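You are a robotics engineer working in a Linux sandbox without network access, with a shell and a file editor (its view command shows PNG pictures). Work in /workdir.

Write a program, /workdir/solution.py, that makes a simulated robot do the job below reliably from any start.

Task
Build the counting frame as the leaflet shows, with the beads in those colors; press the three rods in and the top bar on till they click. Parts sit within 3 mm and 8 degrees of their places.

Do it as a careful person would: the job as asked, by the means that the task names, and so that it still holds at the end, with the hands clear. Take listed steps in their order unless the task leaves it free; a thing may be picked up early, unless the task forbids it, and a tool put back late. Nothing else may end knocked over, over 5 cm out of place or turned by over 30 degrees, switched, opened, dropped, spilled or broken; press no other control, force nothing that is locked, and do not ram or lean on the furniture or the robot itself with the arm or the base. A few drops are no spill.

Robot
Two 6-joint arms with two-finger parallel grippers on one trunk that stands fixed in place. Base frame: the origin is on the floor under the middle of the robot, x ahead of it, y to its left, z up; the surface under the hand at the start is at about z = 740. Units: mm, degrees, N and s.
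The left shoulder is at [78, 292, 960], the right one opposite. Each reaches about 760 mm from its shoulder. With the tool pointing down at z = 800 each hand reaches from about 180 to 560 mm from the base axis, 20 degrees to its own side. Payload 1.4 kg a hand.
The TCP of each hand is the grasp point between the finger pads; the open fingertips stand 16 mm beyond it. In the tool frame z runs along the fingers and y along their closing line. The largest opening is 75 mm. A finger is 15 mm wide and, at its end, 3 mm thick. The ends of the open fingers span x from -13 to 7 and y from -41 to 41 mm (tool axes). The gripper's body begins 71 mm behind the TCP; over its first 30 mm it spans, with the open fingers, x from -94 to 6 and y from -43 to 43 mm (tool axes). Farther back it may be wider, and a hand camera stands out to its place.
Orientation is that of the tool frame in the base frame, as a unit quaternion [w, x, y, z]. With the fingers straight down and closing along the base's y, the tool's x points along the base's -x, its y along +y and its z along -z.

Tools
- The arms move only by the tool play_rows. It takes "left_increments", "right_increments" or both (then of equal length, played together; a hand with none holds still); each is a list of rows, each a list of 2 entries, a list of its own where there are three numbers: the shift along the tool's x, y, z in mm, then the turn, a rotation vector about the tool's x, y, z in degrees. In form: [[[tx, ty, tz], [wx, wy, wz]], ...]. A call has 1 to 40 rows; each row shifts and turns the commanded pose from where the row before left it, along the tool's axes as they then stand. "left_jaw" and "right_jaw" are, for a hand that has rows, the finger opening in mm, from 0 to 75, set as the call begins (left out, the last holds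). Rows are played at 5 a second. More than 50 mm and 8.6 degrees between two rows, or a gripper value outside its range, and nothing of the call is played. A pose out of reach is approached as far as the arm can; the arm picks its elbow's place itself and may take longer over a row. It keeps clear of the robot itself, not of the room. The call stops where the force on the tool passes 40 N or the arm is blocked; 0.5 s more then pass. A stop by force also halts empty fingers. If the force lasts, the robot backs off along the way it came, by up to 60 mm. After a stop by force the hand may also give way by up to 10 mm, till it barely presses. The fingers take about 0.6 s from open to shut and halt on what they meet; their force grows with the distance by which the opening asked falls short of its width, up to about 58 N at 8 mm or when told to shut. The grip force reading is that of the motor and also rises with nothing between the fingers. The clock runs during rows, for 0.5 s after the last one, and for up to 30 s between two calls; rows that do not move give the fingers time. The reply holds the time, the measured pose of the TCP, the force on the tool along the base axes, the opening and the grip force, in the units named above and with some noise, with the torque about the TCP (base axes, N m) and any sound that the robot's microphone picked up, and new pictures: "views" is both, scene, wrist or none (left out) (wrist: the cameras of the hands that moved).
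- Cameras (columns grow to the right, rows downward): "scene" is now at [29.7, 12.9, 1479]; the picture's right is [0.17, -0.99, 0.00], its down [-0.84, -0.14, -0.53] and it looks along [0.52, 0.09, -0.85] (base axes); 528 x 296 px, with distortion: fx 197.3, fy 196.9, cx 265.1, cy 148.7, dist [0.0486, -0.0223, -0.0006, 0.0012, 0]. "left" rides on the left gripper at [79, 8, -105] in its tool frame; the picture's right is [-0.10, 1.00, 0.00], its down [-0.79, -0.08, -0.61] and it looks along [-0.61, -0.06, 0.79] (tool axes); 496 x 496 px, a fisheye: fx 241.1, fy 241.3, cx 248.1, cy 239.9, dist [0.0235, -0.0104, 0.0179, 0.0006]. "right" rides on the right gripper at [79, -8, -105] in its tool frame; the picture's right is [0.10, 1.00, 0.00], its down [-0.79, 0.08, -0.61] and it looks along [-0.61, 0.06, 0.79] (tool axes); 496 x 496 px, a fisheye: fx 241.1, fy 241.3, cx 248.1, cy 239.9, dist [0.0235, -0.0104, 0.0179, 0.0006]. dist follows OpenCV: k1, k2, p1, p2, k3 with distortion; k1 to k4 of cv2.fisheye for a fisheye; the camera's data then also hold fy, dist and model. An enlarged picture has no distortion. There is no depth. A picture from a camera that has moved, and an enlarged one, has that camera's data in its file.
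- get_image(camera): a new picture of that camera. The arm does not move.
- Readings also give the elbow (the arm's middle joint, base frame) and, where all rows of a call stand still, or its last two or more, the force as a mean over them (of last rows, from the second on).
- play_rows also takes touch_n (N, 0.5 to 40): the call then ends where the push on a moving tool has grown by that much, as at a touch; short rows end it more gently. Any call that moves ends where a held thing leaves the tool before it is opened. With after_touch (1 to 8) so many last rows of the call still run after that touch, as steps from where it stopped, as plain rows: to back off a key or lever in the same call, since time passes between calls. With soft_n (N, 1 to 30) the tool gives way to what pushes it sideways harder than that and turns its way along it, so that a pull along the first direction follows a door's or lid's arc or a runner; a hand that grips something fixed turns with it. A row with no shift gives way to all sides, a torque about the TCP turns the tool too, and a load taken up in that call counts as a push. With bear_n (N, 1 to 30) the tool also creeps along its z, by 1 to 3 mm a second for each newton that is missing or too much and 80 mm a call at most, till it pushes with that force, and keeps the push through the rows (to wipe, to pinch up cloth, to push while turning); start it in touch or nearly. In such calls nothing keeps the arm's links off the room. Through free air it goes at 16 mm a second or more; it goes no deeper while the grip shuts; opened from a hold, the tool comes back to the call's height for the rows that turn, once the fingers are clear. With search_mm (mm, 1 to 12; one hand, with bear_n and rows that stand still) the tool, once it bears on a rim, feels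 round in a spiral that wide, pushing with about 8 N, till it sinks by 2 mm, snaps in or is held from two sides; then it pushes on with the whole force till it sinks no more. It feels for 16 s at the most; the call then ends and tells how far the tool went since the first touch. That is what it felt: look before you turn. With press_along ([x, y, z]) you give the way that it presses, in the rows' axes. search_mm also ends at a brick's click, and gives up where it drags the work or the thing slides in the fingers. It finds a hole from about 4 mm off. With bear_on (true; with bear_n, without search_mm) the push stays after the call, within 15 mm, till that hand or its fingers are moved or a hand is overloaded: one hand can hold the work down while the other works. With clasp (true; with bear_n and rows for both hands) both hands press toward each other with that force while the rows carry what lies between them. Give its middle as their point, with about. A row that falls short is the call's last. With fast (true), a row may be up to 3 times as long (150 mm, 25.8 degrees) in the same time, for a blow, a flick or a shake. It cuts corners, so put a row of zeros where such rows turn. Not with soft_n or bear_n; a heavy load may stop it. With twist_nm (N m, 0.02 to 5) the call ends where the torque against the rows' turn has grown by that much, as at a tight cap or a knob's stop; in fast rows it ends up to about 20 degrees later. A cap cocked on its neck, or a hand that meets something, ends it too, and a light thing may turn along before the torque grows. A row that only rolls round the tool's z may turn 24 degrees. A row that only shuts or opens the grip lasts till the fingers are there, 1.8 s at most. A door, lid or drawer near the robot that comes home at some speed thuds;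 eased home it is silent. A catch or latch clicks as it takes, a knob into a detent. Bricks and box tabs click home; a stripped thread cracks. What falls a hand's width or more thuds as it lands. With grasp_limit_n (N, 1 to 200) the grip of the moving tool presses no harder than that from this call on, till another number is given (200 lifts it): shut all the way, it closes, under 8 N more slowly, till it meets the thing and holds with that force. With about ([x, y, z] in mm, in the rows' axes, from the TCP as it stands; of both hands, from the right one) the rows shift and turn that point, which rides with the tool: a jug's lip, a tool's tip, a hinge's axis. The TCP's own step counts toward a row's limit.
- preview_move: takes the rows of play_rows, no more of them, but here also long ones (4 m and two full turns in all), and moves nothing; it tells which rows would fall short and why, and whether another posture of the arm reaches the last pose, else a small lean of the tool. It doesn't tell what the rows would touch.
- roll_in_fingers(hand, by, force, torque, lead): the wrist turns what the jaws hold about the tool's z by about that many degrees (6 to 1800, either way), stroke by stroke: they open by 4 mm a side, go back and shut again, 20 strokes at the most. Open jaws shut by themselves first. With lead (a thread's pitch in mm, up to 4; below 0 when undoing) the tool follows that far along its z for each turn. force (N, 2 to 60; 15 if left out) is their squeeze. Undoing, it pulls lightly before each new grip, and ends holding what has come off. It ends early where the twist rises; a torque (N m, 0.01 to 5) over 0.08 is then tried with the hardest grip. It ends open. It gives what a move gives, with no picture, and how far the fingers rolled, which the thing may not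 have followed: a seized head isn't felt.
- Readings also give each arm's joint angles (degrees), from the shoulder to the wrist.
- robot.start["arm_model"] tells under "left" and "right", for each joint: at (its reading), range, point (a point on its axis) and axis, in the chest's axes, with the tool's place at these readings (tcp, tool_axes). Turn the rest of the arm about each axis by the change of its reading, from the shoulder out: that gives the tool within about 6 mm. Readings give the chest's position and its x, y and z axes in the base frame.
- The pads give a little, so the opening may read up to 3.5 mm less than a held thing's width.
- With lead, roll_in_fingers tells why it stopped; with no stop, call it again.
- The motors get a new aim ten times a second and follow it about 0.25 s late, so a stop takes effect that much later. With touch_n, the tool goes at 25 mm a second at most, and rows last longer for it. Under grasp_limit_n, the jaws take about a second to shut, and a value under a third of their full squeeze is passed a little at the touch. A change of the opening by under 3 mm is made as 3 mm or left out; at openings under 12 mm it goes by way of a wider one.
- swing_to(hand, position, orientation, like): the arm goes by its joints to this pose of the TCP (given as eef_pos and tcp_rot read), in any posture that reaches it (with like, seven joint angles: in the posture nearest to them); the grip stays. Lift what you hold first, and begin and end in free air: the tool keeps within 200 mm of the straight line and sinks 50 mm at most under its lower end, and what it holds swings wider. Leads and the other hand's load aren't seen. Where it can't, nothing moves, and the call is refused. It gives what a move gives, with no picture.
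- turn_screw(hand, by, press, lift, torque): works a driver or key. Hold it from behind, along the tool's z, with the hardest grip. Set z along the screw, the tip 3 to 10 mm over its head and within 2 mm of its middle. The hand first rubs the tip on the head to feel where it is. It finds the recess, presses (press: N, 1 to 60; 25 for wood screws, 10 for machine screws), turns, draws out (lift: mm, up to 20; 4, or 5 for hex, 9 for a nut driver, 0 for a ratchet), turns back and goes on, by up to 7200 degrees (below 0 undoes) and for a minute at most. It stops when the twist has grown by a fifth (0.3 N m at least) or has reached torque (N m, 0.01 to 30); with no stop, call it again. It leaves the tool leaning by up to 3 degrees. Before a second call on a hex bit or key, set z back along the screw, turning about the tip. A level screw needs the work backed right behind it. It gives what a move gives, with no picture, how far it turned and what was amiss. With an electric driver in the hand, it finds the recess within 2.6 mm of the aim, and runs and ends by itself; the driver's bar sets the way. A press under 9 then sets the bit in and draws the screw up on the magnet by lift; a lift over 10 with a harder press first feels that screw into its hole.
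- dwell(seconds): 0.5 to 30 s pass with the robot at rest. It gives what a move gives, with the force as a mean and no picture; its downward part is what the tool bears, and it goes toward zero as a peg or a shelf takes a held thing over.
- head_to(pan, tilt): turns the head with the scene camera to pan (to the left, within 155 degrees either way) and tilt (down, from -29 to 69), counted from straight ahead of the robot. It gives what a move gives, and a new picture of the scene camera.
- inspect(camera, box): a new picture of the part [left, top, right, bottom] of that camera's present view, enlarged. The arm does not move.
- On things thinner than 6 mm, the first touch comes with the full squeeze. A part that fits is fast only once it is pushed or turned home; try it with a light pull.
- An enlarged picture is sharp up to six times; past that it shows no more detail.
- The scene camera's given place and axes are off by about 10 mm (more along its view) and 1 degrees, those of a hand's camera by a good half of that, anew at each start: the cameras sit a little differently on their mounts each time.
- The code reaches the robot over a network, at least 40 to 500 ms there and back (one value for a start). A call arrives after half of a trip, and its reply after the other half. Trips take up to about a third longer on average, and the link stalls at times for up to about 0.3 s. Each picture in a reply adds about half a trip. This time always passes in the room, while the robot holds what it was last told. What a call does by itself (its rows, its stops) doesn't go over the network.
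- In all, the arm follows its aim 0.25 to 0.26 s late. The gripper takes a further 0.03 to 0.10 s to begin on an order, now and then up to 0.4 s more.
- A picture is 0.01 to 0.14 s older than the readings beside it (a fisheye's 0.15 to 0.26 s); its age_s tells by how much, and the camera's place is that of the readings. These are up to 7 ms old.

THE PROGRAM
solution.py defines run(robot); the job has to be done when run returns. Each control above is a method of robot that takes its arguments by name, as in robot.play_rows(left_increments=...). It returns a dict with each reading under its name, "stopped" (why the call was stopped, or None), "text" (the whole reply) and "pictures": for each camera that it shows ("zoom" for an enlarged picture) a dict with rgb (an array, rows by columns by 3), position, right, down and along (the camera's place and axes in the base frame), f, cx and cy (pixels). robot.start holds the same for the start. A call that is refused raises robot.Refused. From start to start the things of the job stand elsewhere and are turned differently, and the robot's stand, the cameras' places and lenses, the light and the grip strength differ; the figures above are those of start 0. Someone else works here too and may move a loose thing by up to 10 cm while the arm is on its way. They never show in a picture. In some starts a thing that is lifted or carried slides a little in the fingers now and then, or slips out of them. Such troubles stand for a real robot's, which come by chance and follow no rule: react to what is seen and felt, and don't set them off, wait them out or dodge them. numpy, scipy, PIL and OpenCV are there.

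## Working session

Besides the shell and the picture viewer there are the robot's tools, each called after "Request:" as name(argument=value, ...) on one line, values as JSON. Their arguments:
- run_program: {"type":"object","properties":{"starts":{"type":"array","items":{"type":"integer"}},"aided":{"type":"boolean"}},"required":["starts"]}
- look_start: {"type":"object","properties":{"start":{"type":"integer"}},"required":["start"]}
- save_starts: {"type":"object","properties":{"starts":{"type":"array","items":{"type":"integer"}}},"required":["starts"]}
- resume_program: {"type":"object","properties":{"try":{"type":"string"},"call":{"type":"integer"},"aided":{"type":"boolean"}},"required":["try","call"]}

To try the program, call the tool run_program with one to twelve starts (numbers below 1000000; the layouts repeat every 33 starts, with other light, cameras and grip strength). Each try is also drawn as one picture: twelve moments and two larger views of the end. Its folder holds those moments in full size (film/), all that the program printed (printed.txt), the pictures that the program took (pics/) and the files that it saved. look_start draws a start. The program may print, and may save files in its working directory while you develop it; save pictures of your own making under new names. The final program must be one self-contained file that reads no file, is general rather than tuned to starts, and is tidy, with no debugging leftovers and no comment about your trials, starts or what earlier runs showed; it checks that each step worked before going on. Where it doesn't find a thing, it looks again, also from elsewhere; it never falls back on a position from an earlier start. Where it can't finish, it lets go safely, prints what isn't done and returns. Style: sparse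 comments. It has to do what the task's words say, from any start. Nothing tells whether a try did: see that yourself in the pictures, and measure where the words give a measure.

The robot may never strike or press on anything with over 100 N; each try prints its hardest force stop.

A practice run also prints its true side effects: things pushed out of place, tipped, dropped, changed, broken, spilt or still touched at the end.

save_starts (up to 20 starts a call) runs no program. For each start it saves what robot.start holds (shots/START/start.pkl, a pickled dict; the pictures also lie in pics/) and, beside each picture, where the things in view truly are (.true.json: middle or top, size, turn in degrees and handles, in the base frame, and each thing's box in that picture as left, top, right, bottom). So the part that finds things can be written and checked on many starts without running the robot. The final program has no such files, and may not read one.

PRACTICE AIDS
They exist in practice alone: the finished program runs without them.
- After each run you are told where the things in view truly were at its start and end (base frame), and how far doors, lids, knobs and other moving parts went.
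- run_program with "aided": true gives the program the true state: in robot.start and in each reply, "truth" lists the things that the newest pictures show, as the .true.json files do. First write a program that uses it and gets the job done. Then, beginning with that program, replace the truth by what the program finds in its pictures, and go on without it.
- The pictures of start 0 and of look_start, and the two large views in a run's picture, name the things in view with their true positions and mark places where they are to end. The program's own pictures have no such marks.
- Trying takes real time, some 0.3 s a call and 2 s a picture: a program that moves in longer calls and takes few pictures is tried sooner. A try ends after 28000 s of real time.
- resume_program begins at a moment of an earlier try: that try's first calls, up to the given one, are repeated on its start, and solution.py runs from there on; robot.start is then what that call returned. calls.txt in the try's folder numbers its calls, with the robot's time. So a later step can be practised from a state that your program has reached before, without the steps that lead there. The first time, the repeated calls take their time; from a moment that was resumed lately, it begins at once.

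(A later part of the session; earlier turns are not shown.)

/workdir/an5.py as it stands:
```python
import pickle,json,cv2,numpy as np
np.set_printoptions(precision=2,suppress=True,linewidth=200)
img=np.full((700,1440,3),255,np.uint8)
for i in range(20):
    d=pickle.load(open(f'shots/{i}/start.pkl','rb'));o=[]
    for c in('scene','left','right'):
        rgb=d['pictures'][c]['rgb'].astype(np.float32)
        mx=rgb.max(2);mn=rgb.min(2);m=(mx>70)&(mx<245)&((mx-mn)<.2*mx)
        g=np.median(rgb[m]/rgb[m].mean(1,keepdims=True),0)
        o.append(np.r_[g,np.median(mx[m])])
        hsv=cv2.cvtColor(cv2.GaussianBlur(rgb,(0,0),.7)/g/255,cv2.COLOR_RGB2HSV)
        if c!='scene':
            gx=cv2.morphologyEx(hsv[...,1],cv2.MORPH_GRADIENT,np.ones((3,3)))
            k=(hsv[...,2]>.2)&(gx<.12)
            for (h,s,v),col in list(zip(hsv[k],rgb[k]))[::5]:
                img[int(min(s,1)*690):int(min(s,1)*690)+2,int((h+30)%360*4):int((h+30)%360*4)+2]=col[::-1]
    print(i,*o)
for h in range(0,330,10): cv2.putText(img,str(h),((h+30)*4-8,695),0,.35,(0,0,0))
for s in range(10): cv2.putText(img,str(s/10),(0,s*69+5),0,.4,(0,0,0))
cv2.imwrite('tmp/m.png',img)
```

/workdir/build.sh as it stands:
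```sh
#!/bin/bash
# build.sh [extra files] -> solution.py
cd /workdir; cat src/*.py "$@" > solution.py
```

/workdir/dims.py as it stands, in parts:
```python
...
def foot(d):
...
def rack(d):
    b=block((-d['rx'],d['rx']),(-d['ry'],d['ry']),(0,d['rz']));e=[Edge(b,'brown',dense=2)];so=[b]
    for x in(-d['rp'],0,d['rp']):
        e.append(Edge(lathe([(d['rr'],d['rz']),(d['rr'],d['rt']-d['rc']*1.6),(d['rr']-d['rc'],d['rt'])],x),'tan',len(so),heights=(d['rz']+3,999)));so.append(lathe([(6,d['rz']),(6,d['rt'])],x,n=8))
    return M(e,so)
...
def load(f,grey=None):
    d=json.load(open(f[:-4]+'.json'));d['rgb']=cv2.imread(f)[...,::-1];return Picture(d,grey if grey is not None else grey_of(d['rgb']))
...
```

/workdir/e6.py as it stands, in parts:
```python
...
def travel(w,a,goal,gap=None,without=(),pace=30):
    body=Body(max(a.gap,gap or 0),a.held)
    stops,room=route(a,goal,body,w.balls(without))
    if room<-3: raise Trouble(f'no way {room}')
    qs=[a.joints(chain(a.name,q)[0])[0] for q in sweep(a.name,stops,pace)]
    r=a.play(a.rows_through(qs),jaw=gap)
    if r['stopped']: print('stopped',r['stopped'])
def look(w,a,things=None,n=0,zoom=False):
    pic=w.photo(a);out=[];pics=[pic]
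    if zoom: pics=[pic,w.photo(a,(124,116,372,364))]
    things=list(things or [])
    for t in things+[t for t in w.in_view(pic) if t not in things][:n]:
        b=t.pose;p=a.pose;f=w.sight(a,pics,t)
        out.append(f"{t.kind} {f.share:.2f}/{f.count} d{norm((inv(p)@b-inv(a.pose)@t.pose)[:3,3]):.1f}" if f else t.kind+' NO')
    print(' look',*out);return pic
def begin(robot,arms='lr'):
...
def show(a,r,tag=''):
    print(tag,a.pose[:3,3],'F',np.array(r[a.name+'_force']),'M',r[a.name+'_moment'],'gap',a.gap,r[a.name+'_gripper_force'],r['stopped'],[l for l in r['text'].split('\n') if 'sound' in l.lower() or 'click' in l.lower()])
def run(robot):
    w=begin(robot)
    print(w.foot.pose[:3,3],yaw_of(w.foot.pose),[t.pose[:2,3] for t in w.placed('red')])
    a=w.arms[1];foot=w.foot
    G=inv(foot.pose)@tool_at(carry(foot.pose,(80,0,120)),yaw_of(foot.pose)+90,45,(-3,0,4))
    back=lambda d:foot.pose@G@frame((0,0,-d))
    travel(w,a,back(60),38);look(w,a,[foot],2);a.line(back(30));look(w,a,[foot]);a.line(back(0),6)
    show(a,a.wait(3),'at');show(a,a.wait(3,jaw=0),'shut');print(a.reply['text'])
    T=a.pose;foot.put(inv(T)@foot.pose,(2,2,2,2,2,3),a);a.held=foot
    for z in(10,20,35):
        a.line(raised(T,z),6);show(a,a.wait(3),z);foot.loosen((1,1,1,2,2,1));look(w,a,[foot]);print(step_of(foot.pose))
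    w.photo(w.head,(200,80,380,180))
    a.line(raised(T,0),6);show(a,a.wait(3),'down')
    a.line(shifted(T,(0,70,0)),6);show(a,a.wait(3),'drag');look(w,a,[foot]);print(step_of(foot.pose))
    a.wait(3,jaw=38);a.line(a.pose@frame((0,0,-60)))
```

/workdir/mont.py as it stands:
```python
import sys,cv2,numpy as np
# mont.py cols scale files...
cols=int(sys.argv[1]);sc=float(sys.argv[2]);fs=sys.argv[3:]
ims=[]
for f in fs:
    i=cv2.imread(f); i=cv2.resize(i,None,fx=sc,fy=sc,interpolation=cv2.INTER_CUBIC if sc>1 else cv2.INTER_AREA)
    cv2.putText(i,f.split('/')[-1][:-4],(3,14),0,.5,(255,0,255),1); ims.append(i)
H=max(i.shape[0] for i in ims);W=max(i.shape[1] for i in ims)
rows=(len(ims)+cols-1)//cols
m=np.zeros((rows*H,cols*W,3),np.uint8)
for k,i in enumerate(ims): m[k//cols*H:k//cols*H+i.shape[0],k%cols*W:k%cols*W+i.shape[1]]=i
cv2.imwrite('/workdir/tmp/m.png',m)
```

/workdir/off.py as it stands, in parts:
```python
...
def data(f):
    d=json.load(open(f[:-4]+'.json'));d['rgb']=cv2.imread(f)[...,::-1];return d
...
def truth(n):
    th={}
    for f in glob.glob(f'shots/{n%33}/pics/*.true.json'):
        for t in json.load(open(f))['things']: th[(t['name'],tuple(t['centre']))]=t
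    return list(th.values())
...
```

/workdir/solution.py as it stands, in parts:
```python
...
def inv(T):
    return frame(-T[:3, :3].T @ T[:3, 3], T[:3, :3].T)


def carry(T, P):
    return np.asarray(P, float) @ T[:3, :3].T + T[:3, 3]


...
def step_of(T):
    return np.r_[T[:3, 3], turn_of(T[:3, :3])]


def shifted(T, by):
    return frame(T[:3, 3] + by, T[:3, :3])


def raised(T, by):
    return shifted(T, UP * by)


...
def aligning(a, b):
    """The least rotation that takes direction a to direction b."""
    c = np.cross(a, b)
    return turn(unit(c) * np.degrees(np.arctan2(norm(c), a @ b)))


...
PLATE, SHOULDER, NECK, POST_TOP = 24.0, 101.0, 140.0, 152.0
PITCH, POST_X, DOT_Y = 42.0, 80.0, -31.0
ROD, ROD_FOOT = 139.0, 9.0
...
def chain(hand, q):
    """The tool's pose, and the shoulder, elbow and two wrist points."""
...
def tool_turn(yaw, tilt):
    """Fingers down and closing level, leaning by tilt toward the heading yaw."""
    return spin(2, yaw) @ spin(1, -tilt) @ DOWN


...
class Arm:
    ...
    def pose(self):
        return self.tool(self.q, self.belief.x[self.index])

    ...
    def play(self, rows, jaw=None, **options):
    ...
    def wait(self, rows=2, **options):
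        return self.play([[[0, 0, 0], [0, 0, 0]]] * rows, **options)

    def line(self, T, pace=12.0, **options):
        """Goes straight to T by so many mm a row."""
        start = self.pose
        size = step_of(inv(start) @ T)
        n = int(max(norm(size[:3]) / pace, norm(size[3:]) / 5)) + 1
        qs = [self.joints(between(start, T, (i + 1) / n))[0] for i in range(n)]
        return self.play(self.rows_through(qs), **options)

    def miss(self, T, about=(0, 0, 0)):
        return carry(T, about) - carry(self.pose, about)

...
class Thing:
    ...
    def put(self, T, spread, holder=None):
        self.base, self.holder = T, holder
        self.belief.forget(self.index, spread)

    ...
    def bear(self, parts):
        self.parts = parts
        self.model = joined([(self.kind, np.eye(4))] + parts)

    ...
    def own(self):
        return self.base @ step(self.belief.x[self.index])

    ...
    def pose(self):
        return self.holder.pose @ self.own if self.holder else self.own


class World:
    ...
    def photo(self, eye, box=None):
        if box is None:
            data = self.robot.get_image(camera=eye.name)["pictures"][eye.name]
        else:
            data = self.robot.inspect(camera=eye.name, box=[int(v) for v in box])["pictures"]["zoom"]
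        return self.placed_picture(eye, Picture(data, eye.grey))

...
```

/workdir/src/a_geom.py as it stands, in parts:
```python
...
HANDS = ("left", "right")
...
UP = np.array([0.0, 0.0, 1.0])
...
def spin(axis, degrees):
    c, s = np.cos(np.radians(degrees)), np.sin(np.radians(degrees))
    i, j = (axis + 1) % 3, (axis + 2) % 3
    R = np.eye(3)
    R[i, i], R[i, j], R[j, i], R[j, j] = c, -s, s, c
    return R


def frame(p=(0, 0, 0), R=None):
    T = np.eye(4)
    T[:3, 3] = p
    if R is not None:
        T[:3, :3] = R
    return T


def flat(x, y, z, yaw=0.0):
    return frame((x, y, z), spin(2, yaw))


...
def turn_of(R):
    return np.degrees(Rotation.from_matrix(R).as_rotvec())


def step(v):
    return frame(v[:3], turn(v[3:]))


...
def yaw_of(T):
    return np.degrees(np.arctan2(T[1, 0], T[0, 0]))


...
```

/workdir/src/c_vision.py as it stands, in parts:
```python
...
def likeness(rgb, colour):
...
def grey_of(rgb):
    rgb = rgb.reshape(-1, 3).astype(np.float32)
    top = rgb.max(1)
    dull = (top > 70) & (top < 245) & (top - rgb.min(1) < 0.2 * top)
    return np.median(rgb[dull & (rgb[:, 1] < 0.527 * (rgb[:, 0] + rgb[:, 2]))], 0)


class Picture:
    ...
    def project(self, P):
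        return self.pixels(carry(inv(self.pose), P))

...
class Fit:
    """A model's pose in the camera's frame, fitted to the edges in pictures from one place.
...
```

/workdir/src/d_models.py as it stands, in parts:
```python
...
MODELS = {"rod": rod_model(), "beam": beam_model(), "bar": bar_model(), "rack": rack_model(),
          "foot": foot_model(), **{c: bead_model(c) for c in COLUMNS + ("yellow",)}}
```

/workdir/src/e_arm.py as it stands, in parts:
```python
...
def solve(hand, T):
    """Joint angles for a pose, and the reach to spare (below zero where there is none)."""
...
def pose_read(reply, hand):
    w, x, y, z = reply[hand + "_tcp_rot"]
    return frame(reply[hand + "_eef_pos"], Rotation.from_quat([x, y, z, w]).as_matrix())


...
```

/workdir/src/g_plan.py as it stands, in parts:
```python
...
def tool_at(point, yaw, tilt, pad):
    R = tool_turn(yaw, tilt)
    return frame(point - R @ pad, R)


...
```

```bash
cd /workdir
cat > an6.py <<'E'
from off import *
def best(F,tmax=45,offs=(0,21,61),z=168):
    b=(-99,)
    for h in HANDS:
        for side in(0,180):
            for t in range(0,tmax+1,5):
                for o in offs:
                    yaw=yaw_of(F)+side;d=spin(2,yaw)[:,0]
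                    T=tool_at(F[:3,3]+UP*z-o*d,yaw,t,(3,0,10));q,sp=solve(h,T)
                    if sp>b[0]: b=(round(sp),h[0],t,o)
    return b
def pulled(F,s,d):
    fwd=np.sign(F[0,1]);a=np.degrees(d/130)*s*-fwd
    return F@frame((-50*s,0,0))@frame(R=spin(2,a))@frame((50*s,0,0))
for n in range(20):
    f=[t for t in truth(n) if 'foot' in t['name']][0];F=flat(*f['centre'][:2],740,f['yaw'])
    print(n,f['centre'][:2],f['yaw'],best(F,offs=(0,)),best(F,offs=(21,)),best(F),[max(best(pulled(F,s,d),offs=(21,)) for s in(-1,1))[0] for d in(20,40,60)],[max(best(pulled(F,s,d)) for s in(-1,1))[0] for d in(20,40,60)])
E
python3 an6.py
```

```text
0 [554.0, -1.0] -83.0 (13, 'l', 45, 0) (21, 'l', 45, 21) (34, 'l', 45, 61) [49, 72, 90] [68, 98, 121]
1 [549.0, -64.0] -91.0 (17, 'r', 45, 0) (20, 'r', 45, 21) (23, 'r', 45, 61) [52, 81, 106] [62, 98, 129]
2 [468.0, -60.0] -87.0 (80, 'r', 45, 0) (83, 'r', 45, 21) (84, 'r', 45, 61) [115, 144, 168] [122, 158, 190]
3 [527.0, 141.0] -99.0 (6, 'l', 40, 0) (-5, 'l', 30, 21) (19, 'r', 45, 61) [46, 80, 112] [47, 81, 120]
4 [551.0, -205.0] -94.0 (23, 'r', 45, 0) (21, 'r', 45, 21) (23, 'r', 45, 0) [56, 89, 119] [56, 94, 132]
5 [545.0, -24.0] -84.0 (12, 'l', 45, 0) (20, 'l', 45, 21) (34, 'l', 45, 61) [47, 70, 87] [68, 96, 118]
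6 [520.0, -100.0] -90.0 (45, 'r', 45, 0) (46, 'r', 45, 21) (46, 'r', 45, 21) [79, 110, 137] [85, 123, 156]
7 [473.0, -202.0] -96.0 (101, 'r', 45, 0) (97, 'r', 45, 21) (101, 'r', 45, 0) [132, 164, 193] [132, 170, 193]
8 [570.0, -100.0] -90.0 (-2, 'r', 45, 0) (-7, 'r', 45, 21) (-2, 'r', 45, 0) [33, 64, 91] [39, 77, 111]
9 [554.0, -106.0] 113.0 (-2, 'l', 45, 0) (14, 'l', 45, 21) (45, 'l', 45, 61) [29, 37, 56] [63, 74, 77]
10 [499.0, -123.0] -91.0 (69, 'r', 45, 0) (69, 'r', 45, 21) (69, 'r', 45, 21) [102, 133, 160] [106, 144, 178]
11 [512.0, -64.0] -92.0 (54, 'r', 45, 0) (57, 'r', 45, 21) (61, 'r', 45, 61) [89, 117, 140] [100, 134, 164]
12 [472.0, -77.0] -92.0 (92, 'r', 45, 0) (95, 'r', 45, 21) (98, 'r', 45, 61) [127, 155, 178] [136, 171, 200]
13 [491.0, -100.0] -94.0 (83, 'r', 45, 0) (85, 'r', 45, 21) (87, 'r', 45, 61) [117, 146, 169] [126, 161, 191]
14 [516.0, -68.0] -89.0 (43, 'r', 45, 0) (45, 'r', 45, 21) (47, 'r', 45, 61) [78, 107, 132] [86, 122, 154]
15 [474.0, -75.0] -103.0 (116, 'r', 45, 0) (124, 'r', 45, 21) (135, 'r', 45, 61) [151, 173, 189] [169, 197, 198]
16 [470.0, -50.0] -90.0 (84, 'r', 45, 0) (88, 'r', 45, 21) (92, 'r', 45, 61) [119, 147, 169] [130, 164, 193]
17 [550.0, -50.0] 91.0 (8, 'r', 45, 0) (11, 'r', 45, 21) (14, 'r', 45, 61) [44, 73, 98] [53, 89, 121]
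18 [459.0, 15.0] -93.0 (83, 'r', 45, 0) (91, 'r', 45, 21) (104, 'r', 45, 61) [118, 140, 162] [137, 165, 187]
19 [456.0, -145.0] -94.0 (116, 'r', 45, 0) (117, 'r', 45, 21) (117, 'r', 45, 21) [149, 179, 205] [153, 180, 207]
```

```bash
cd /workdir && python3 - <<'E'
s=open('e6.py').read()
open('xl.py','w').write(s[:s.index('def run(robot)')]+'''
import pickle
class Log:
    def __init__(s,robot): s.r=robot;s.start=robot.start;s.Refused=robot.Refused;s.log=[('start',{},{k:v for k,v in robot.start.items() if k!='pictures'})]
    def __getattr__(s,n):
        def f(**k):
            r=getattr(s.r,n)(**k);s.log.append((n,k,{a:b for a,b in r.items() if a!='pictures'}));return r
        return f
def run(robot):
    L=Log(robot)
    try: test(L)
    finally: pickle.dump(L.log,open('log.pkl','wb'))
def shove(a,d,n=4,**k):
    v=a.cmdR.T@np.array(d,float)/n
    return a.play([[v.tolist(),[0,0,0]]]*n+[[[0,0,0],[0,0,0]]]*2,**k)
def upright(a,t,point,at,yaw,tilt):
    R=tool_turn(yaw,tilt);R=aligning(R@t.own[:3,2],UP)@R
    return frame(point-R@carry(t.own,at),R)
''')
E
cat > e7.py <<'E'
def test(robot):
    w=begin(robot,'r');a=w.arms[1];foot=w.foot;rack=w.rack
    rod=w.things[4];slots=sorted(rack.parts,key=lambda p:-carry(rack.pose,p[1][:3,3])[1]);slot=slots[0]
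    G=inv(rack.pose)@tool_at(carry(rack.pose,(slot[1][0,3],0,100)),5,45,(-3,0,4))
    back=lambda d:rack.pose@G@frame((0,0,-d))
    travel(w,a,back(70),32);look(w,a,[rack],2);a.line(back(30));look(w,a,[rack]);a.line(back(0),6)
    show(a,a.wait(4,jaw=0),'shut')
    T=a.pose;rod.put(inv(T)@rack.pose@slot[1],(2,1,2,2,2,.01),a);a.held=rod;rack.bear([p for p in rack.parts if p is not slot])
    for z in(15,30,60):
        a.line(raised(T,z),5);show(a,a.wait(2),z)
    look(w,a,[rod,rack]);print(step_of(rod.pose))
    low=(0,0,-ROD/2);hole=lambda z:carry(foot.pose,(PITCH,0,z))
    aim=lambda z:upright(a,rod,hole(z),low,15,45)
    a.line(shifted(a.pose,(-50,0,0)));travel(w,a,aim(PLATE+25));look(w,a,[rod,foot]);w.photo(a,(124,0,372,200));w.photo(w.head,(220,90,340,170))
    a.line(aim(PLATE+12),5);look(w,a,[rod,foot]);w.photo(a,(124,0,372,200));print(a.miss(aim(PLATE+12)))
    a.line(aim(PLATE-4),4);show(a,a.wait(2),'in');look(w,a,[rod,foot]);w.photo(a,(124,0,372,200))
    print('tip',carry(inv(foot.pose)@rod.pose,low))
    a.cmdR=chain('right',a.q)[0][:3,:3]
    for i in range(8):
        r=shove(a,(0,0,-12));show(a,r,i);print('  ',[l for l in r['text'].split('\n') if not l.startswith(('left','right','chest','head','t:'))])
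        if r['stopped']: break
    look(w,a,[rod,foot])
    show(a,shove(a,(0,0,12*(i+1)-8),8),'back');show(a,a.wait(3,jaw=30),'open');a.held=None
    a.line(a.pose@frame((0,0,-50)));look(w,a,[foot]);w.photo(a,(100,0,400,300))
E
./build.sh xl.py e7.py && python3 -c "exec(open('solution.py').read())"
```

```text
(no output)
```

Request:
run_program(starts=[0])

```text
start 0: the program ran to its end; ended at 88 s after 58 calls; force stops 0; side effects: none; picture: runs/010_start0/film.png
truly, at the start (base frame, mm): counting frame foot middle [554.0, -1.0, 816.0], turned -83.0 degrees; red bead middle [458.0, 247.0, 748.0], turned 142.0 degrees; red bead middle [476.0, 163.0, 748.0], turned 104.0 degrees; red bead middle [467.0, -234.0, 748.0], turned -144.0 degrees; red bead middle [539.0, 263.0, 748.0], turned -167.0 degrees; blue bead middle [348.0, 266.0, 748.0], turned 99.0 degrees; blue bead middle [368.0, -242.0, 748.0], turned 130.0 degrees; blue bead middle [395.0, 330.0, 748.0], turned 119.0 degrees; blue bead middle [355.0, 166.0, 748.0], turned 140.0 degrees; green bead middle [324.0, 17.0, 748.0], turned 152.0 degrees; green bead middle [415.0, -164.0, 748.0], turned 47.0 degrees; green bead middle [525.0, -238.0, 748.0], turned -179.0 degrees; green bead middle [340.0, -177.0, 748.0], turned 151.0 degrees; yellow bead middle [675.0, -56.0, 748.0], turned -36.0 degrees; yellow bead middle [338.0, 88.0, 748.0], turned -169.0 degrees; yellow bead middle [671.0, 173.0, 748.0], turned 24.0 degrees
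truly, at the end (base frame, mm): counting frame foot middle [554.0, -1.0, 816.0], turned -83.0 degrees; red bead middle [458.0, 247.0, 748.0], turned 142.0 degrees; red bead middle [476.0, 163.0, 748.0], turned 104.0 degrees; red bead middle [467.0, -234.0, 748.0], turned -144.0 degrees; red bead middle [539.0, 263.0, 748.0], turned -167.0 degrees; blue bead middle [348.0, 266.0, 748.0], turned 99.0 degrees; blue bead middle [368.0, -242.0, 748.0], turned 130.0 degrees; blue bead middle [395.0, 330.0, 748.0], turned 119.0 degrees; blue bead middle [355.0, 166.0, 748.0], turned 140.0 degrees; green bead middle [324.0, 17.0, 748.0], turned 152.0 degrees; green bead middle [415.0, -164.0, 748.0], turned 47.0 degrees; green bead middle [525.0, -238.0, 748.0], turned -179.0 degrees; green bead middle [340.0, -177.0, 748.0], turned 151.0 degrees; yellow bead middle [675.0, -56.0, 748.0], turned -36.0 degrees; yellow bead middle [338.0, 88.0, 748.0], turned -169.0 degrees; yellow bead middle [671.0, 173.0, 748.0], turned 24.0 degrees
right 0.79 7 3 3; right 0.78 6 5 5; right 0.74 0 5 5; right 0.74 0 5 5; [-1.  -1.2 -2.  -0.4 -1.3 -0.6  0.   0.1  0.2  0.6  0.3  0.  -1.1 -3.7  2.1  0.5 -0.2 -0.3]
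 look rack 0.95/328 d4.4 foot 0.99/273 d0.4 yellow 0.97/28 d0.8
 look rack 0.96/401 d1.9
shut [ 629.6 -156.6  843.2] F [-5.3  0.   0.4] M [0.02, -0.01, -0.06] gap 10.9 57.9 None []
15 [ 629.4 -157.   850.6] F [ 0.1  0.4 -1.9] M [0.05, -0.07, -0.04] gap 10.9 57.6 None []
30 [ 628.9 -156.1  871.4] F [-1.1  0.1 -1.9] M [0.03, -0.03, 0.01] gap 10.9 57.7 None []
60 [ 629.  -156.7  904.5] F [ 0.6 -0.4 -1.5] M [0.02, -0.04, 0.03] gap 10.9 58.5 None []
 look rod 0.77/63 d1.5 rack 0.97/305 d0.6
[ 631.1 -156.3  874.6    0.1    0.4  -90.6]
 look rod 0.74/62 d0.2 foot 0.98/347 d1.7
 look rod 0.72/59 d0.2 foot 0.98/374 d0.2
[-1.9 -0.  -0.6]
in [564.5 -45.1 862. ] F [-0.9 -0.2  2.6] M [-0.04, 0.12, -0.08] gap 10.9 57.8 None []
 look rod 0.73/57 d0.1 foot 0.98/376 d0.5
tip [42.3  0.7 21.6]
0 [564.6 -45.4 861.4] F [-1.6  1.1 10.4] M [-0.17, 0.47, -0.05] gap 10.9 57.8 None []
   []
1 [565.8 -45.1 861.1] F [-1.7 -1.2 10.1] M [-0.19, 0.53, -0.03] gap 10.9 58.4 None []
   []
2 [571.5 -43.2 860.6] F [-4.9 -3.2 11.6] M [-0.19, 0.54, 0.0] gap 10.9 58.2 None []
   []
3 [585.7 -38.8 857.9] F [-2.1 -1.4  9.8] M [-0.19, 0.35, 0.0] gap 10.9 57.5 None []
   []
4 [595.4 -35.3 854.9] F [-0.9  0.   9.6] M [-0.16, 0.29, 0.04] gap 10.9 58.0 None []
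   []
5 [598.1 -34.2 849.2] F [-2.  -0.9 10.1] M [-0.31, 0.08, -0.11] gap 10.9 57.9 None []
   []
6 [604.4 -32.3 845.5] F [-2.8  0.  10.7] M [-0.55, 0.07, -0.14] gap 10.9 58.3 None []
   []
7 [609.8 -30.9 842.1] F [-4.  -0.8 12.2] M [-0.49, -0.25, -0.24] gap 10.9 57.8 None []
   []
 look rod NO foot 0.91/287 d3.2
back [578.3 -44.  859.2] F [-0.3 -0.6  1.2] M [0.01, -0.04, -0.03] gap 10.9 58.0 None []
open [564.8 -47.3 849. ] F [-0.2  0.   0.2] M [0.03, -0.04, 0.02] gap 29.7 0.1 None []
 look foot 0.97/335 d1.4
```

```bash
cd /workdir; python3 mont.py 4 0.75 $(ls runs/010_start0/pics/*.png | tail -12)
```

```text
(no output)
```

View /workdir/tmp/m.png

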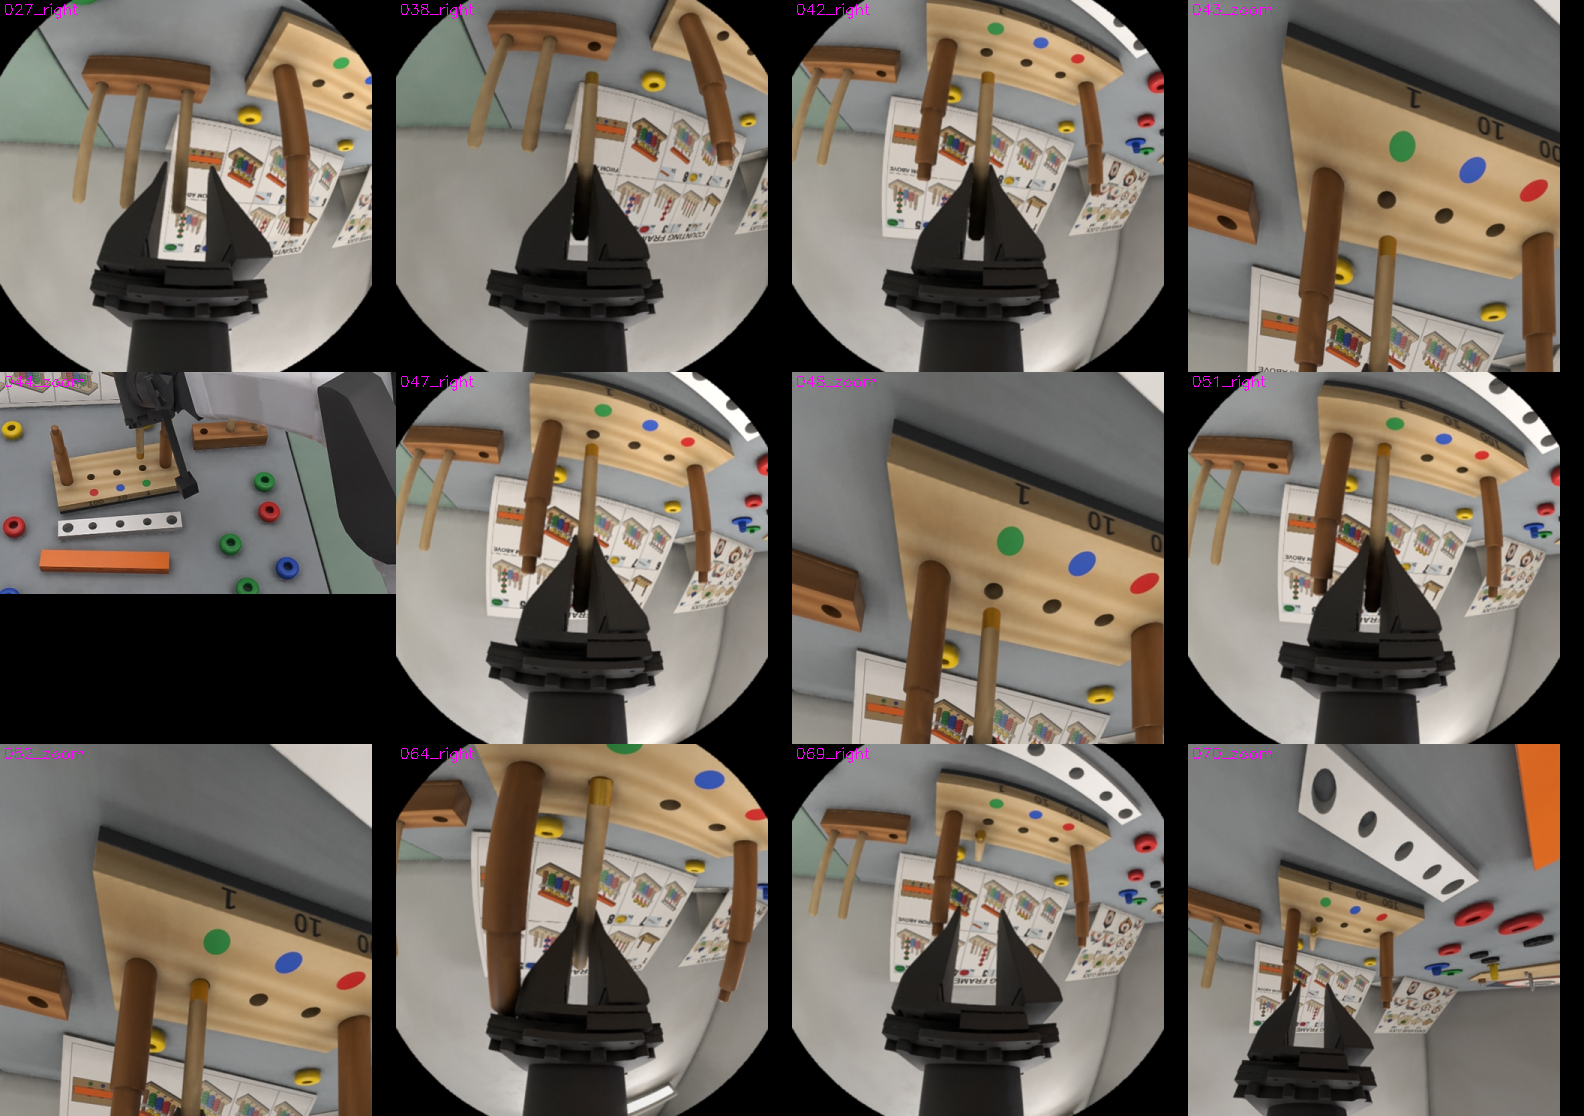

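```bash
cd /workdir && cat > an7.py <<'E'
from off import *
np.set_printoptions(precision=2,suppress=True,linewidth=220)
def jac(h,q):
    T=chain(h,q)[0];J=[]
    for e in np.eye(6):
        U=chain(h,q+e*.01)[0];J.append(np.r_[(U-T)[:3,3]/1000,np.radians(turn_of(U[:3,:3]@T[:3,:3].T))]/np.radians(.01))
    return np.array(J).T
def series(f,h):
    L=pickle.load(open(f,'rb'));C=pose_read(L[0][2],h);out=[]
    for i,(n,k,r) in enumerate(L[1:],1):
        if n!='play_rows' or h+'_increments' not in k: continue
        for t,w in k[h+'_increments']: C=C@step(np.r_[t,w])
        T=pose_read(r,h);q=solve(h,T)[0];qc=solve(h,C)[0]
        W=np.r_[r.get(h+'_mean force',r[h+'_force']),r[h+'_moment']]
        out.append((i,C,T,q,qc,W,r,k))
    return out
if __name__=='__main__':
  for i,C,T,q,qc,W,r,k in series(sys.argv[1],sys.argv[2])[int(sys.argv[3]):]:
    print(i,(C-T)[:3,3].round(1),'dq',qc-q,'tau',-jac(sys.argv[2],q).T@W,'F',W[:3].round(1))
E
python3 an7.py runs/010_start0/log.pkl right -20; python3 mont.py 3 1 runs/010_start0/pics/0{43,48,52}_zoom.png
```

```text
28 [ 3.9 -1.5 15.5] dq [-0.24 -1.27 -0.58  0.36 -0.05 -0.27] tau [ 0.23 -1.47 -1.23 -0.54 -0.04  0.01] F [-1.1 -0.7 -2.5]
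29 [ 3.9 -1.6 15.6] dq [-0.21 -1.26 -0.63  0.42  0.12 -0.18] tau [ 0.19 -0.97 -0.84 -0.38 -0.02  0.01] F [-0.8 -0.6 -1.6]
30 [ 3.7 -2.4 14.1] dq [-0.23 -1.   -0.72  0.28  0.27 -0.22] tau [-0.35 -0.1   1.03  0.97  0.18 -0.05] F [ 4.8  1.8 -0.8]
31 [ 3.9 -2.9 14.4] dq [-0.3  -1.   -0.78  0.34  0.23 -0.26] tau [ 0.15 -0.93 -0.57 -0.15  0.    0.02] F [ 0.3 -0.2 -1.8]
33 [0.9 0.6 6.1] dq [ 0.09 -0.86  0.56 -0.84  0.27  0.3 ] tau [ 0.23  0.36  1.44  0.97 -0.    0.01] F [5.  0.9 0.3]
34 [ 4.2 -1.7 -2.5] dq [-0.4   0.84 -0.86  0.03 -0.23 -0.4 ] tau [-0.4  -1.35 -2.84 -1.83  0.06 -0.01] F [-7.9 -3.2 -1.5]
38 [-0.1 -3.3 -8.3] dq [-0.35  0.68  0.46 -0.53 -0.32 -0.41] tau [-0.43  0.59  0.51  0.2   0.1  -0.07] F [0.1 1.  1.1]
41 [-1.2 -1.6 -9.8] dq [-0.16  0.98  0.17 -0.26 -0.31 -0.18] tau [ 0.27  1.4  -0.12 -0.54 -0.18  0.06] F [-3.7 -2.4  3.7]
42 [ -1.  -2. -10.] dq [-0.25  0.96  0.26 -0.38 -0.48 -0.21] tau [-0.14  1.47  0.69  0.07 -0.04 -0.05] F [-1.2 -0.2  3.2]
45 [ -1.2  -2.2 -21.4] dq [-0.24  2.18  0.8  -1.84 -0.39 -0.06] tau [-0.44  4.58  2.85  0.7  -0.   -0.03] F [-0.8  0.6  9.5]
46 [ -2.6  -2.5 -33.1] dq [-0.19  3.49  1.01 -2.64 -0.28  0.2 ] tau [-0.23  5.14  2.53  0.31 -0.1   0.04] F [-3.2 -1.1 11.2]
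47 [ -8.5  -4.6 -44.5] dq [-0.24  4.33  1.22 -1.86 -0.79  0.43] tau [-0.25  5.21  2.15  0.07 -0.12  0.08] F [-4.9 -2.  11.6]
48 [-22.9  -9.3 -53.8] dq [-0.06  3.97  1.68  1.86 -1.09  0.8 ] tau [ 0.17  4.93  2.67  0.71 -0.25  0.11] F [-2.  -1.4 10. ]
49 [-32.6 -13.1 -62.7] dq [-0.06  3.92  2.07  4.26 -1.63  0.83] tau [ 0.15  5.05  3.04  1.05 -0.2   0.12] F [-0.9 -0.8  9.6]
50 [-35.5 -14.3 -69. ] dq [-0.01  4.48  2.06  4.56 -1.58  0.76] tau [-0.08  5.63  3.19  1.15 -0.39  0.17] F [-2.2 -0.8 10.6]
51 [-41.9 -16.4 -77.3] dq [-0.05  4.8   2.11  6.15 -1.92  1.83] tau [-0.07  5.95  3.28  1.18 -0.54  0.37] F [-2.6 -0.9 11.4]
52 [-47.5 -17.9 -85.8] dq [-0.06  5.25  2.21  7.24 -2.33  2.25] tau [-0.35  6.25  3.17  1.3  -0.62  0.34] F [-4.5 -1.2 11.6]
54 [-14.5  -5.5 -13.7] dq [-0.03  0.38 -0.29  4.77 -0.85  0.23] tau [ 0.27  0.27  0.31  0.18 -0.1  -0.01] F [ 0.6 -0.1  0.3]
55 [-0.8 -1.8 -3.6] dq [-0.08  0.42 -0.28  0.64  0.18  0.18] tau [ 0.05 -0.07 -0.07 -0.01  0.    0.01] F [-0.1 -0.2 -0.2]
56 [-3.8 -1.   2.3] dq [ 0.18 -0.8   0.56  0.57  0.28  0.3 ] tau [ 0.75  0.6   1.75  1.15 -0.15  0.01] F [5.5 1.2 0.3]
```

View /workdir/tmp/m.png

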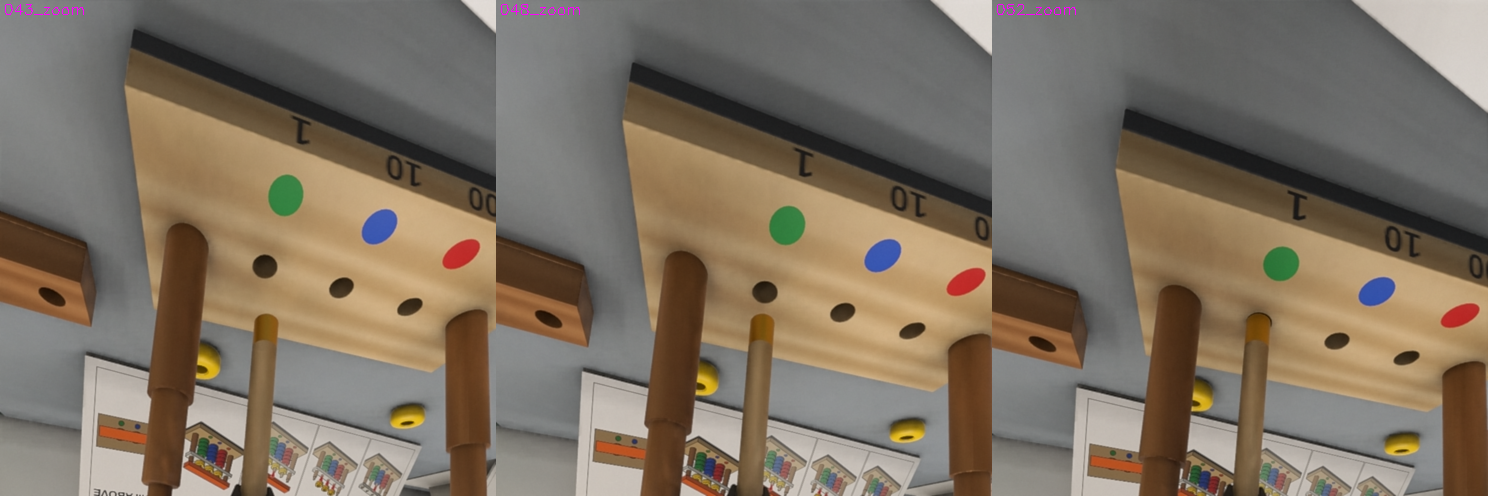

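```bash
cd /workdir && python3 - <<'E'
import cv2,numpy as np
o=[]
for f,(x,y) in(('048',(268,315)),('052',(266,325))):
    i=cv2.imread(f'runs/010_start0/pics/{f}_zoom.png')[y-40:y+40,x-40:x+40];o.append(cv2.resize(i,None,fx=6,fy=6,interpolation=cv2.INTER_CUBIC))
i=cv2.imread('runs/010_start0/pics/064_right.png')[20:120,225:325];o.append(cv2.resize(i,(480,480),interpolation=cv2.INTER_CUBIC))
cv2.imwrite('tmp/m.png',np.hstack(o))
E
cat > an8.py <<'E'
from off import *
np.set_printoptions(precision=2,suppress=True,linewidth=220)
g=grey_of(data('runs/010_start0/pics/000_right.png')['rgb'])
for n in('043','048','052'):
    p=Picture(data(f'runs/010_start0/pics/{n}_zoom.png'),g)
    T=inv(p.read)@flat(554,-1,740,-83)
    for r in(20,6): F=Fit([p],MODELS['foot'],T,np.diag([20,20,20,3,3,3])**2.,reach=r);T=F.pose
    p.pose=inv(T);print(n,F.share,step_of(p.pose)[:3])
    like=likeness(p.rgb,'yellow')
    print(cv2.cvtColor(p.rgb,cv2.COLOR_RGB2HSV)[[328,335,360,420],[265,265,262,258]].round(2).tolist())
    print(p.project(np.array([[42,0,z] for z in(24,30,39,40,50)])).round(1).tolist())
E
python3 an8.py
```

```text
043 0.9515669515669516 [  67.44 -128.48  163.62]
[[38.5099983215332, 0.8199999928474426, 0.7400000095367432], [37.880001068115234, 0.800000011920929, 0.75], [33.22999954223633, 0.41999998688697815, 0.8500000238418579], [32.97999954223633, 0.4099999964237213, 0.8299999833106995]]
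[[264.4, 266.8], [263.5, 277.5], [262.3, 293.8], [262.2, 295.6], [260.7, 314.0]]
048 0.9686520376175548 [  69.15 -126.29  149.41]
[[37.849998474121094, 0.8899999856948853, 0.7200000286102295], [38.0099983215332, 0.8799999952316284, 0.7099999785423279], [33.25, 0.4300000071525574, 0.8299999833106995], [32.619998931884766, 0.41999998688697815, 0.8500000238418579]]
[[268.4, 292.5], [267.6, 303.5], [266.2, 320.1], [266.1, 322.0], [264.6, 340.9]]
052 0.9446254071661238 [  70.07 -128.25  134.04]
[[35.220001220703125, 0.9200000166893005, 0.699999988079071], [35.88999938964844, 0.9200000166893005, 0.7099999785423279], [32.560001373291016, 0.44999998807907104, 0.75], [31.989999771118164, 0.4099999964237213, 0.8100000023841858]]
[[266.7, 322.5], [265.8, 333.7], [264.4, 350.7], [264.3, 352.6], [262.7, 371.8]]
```

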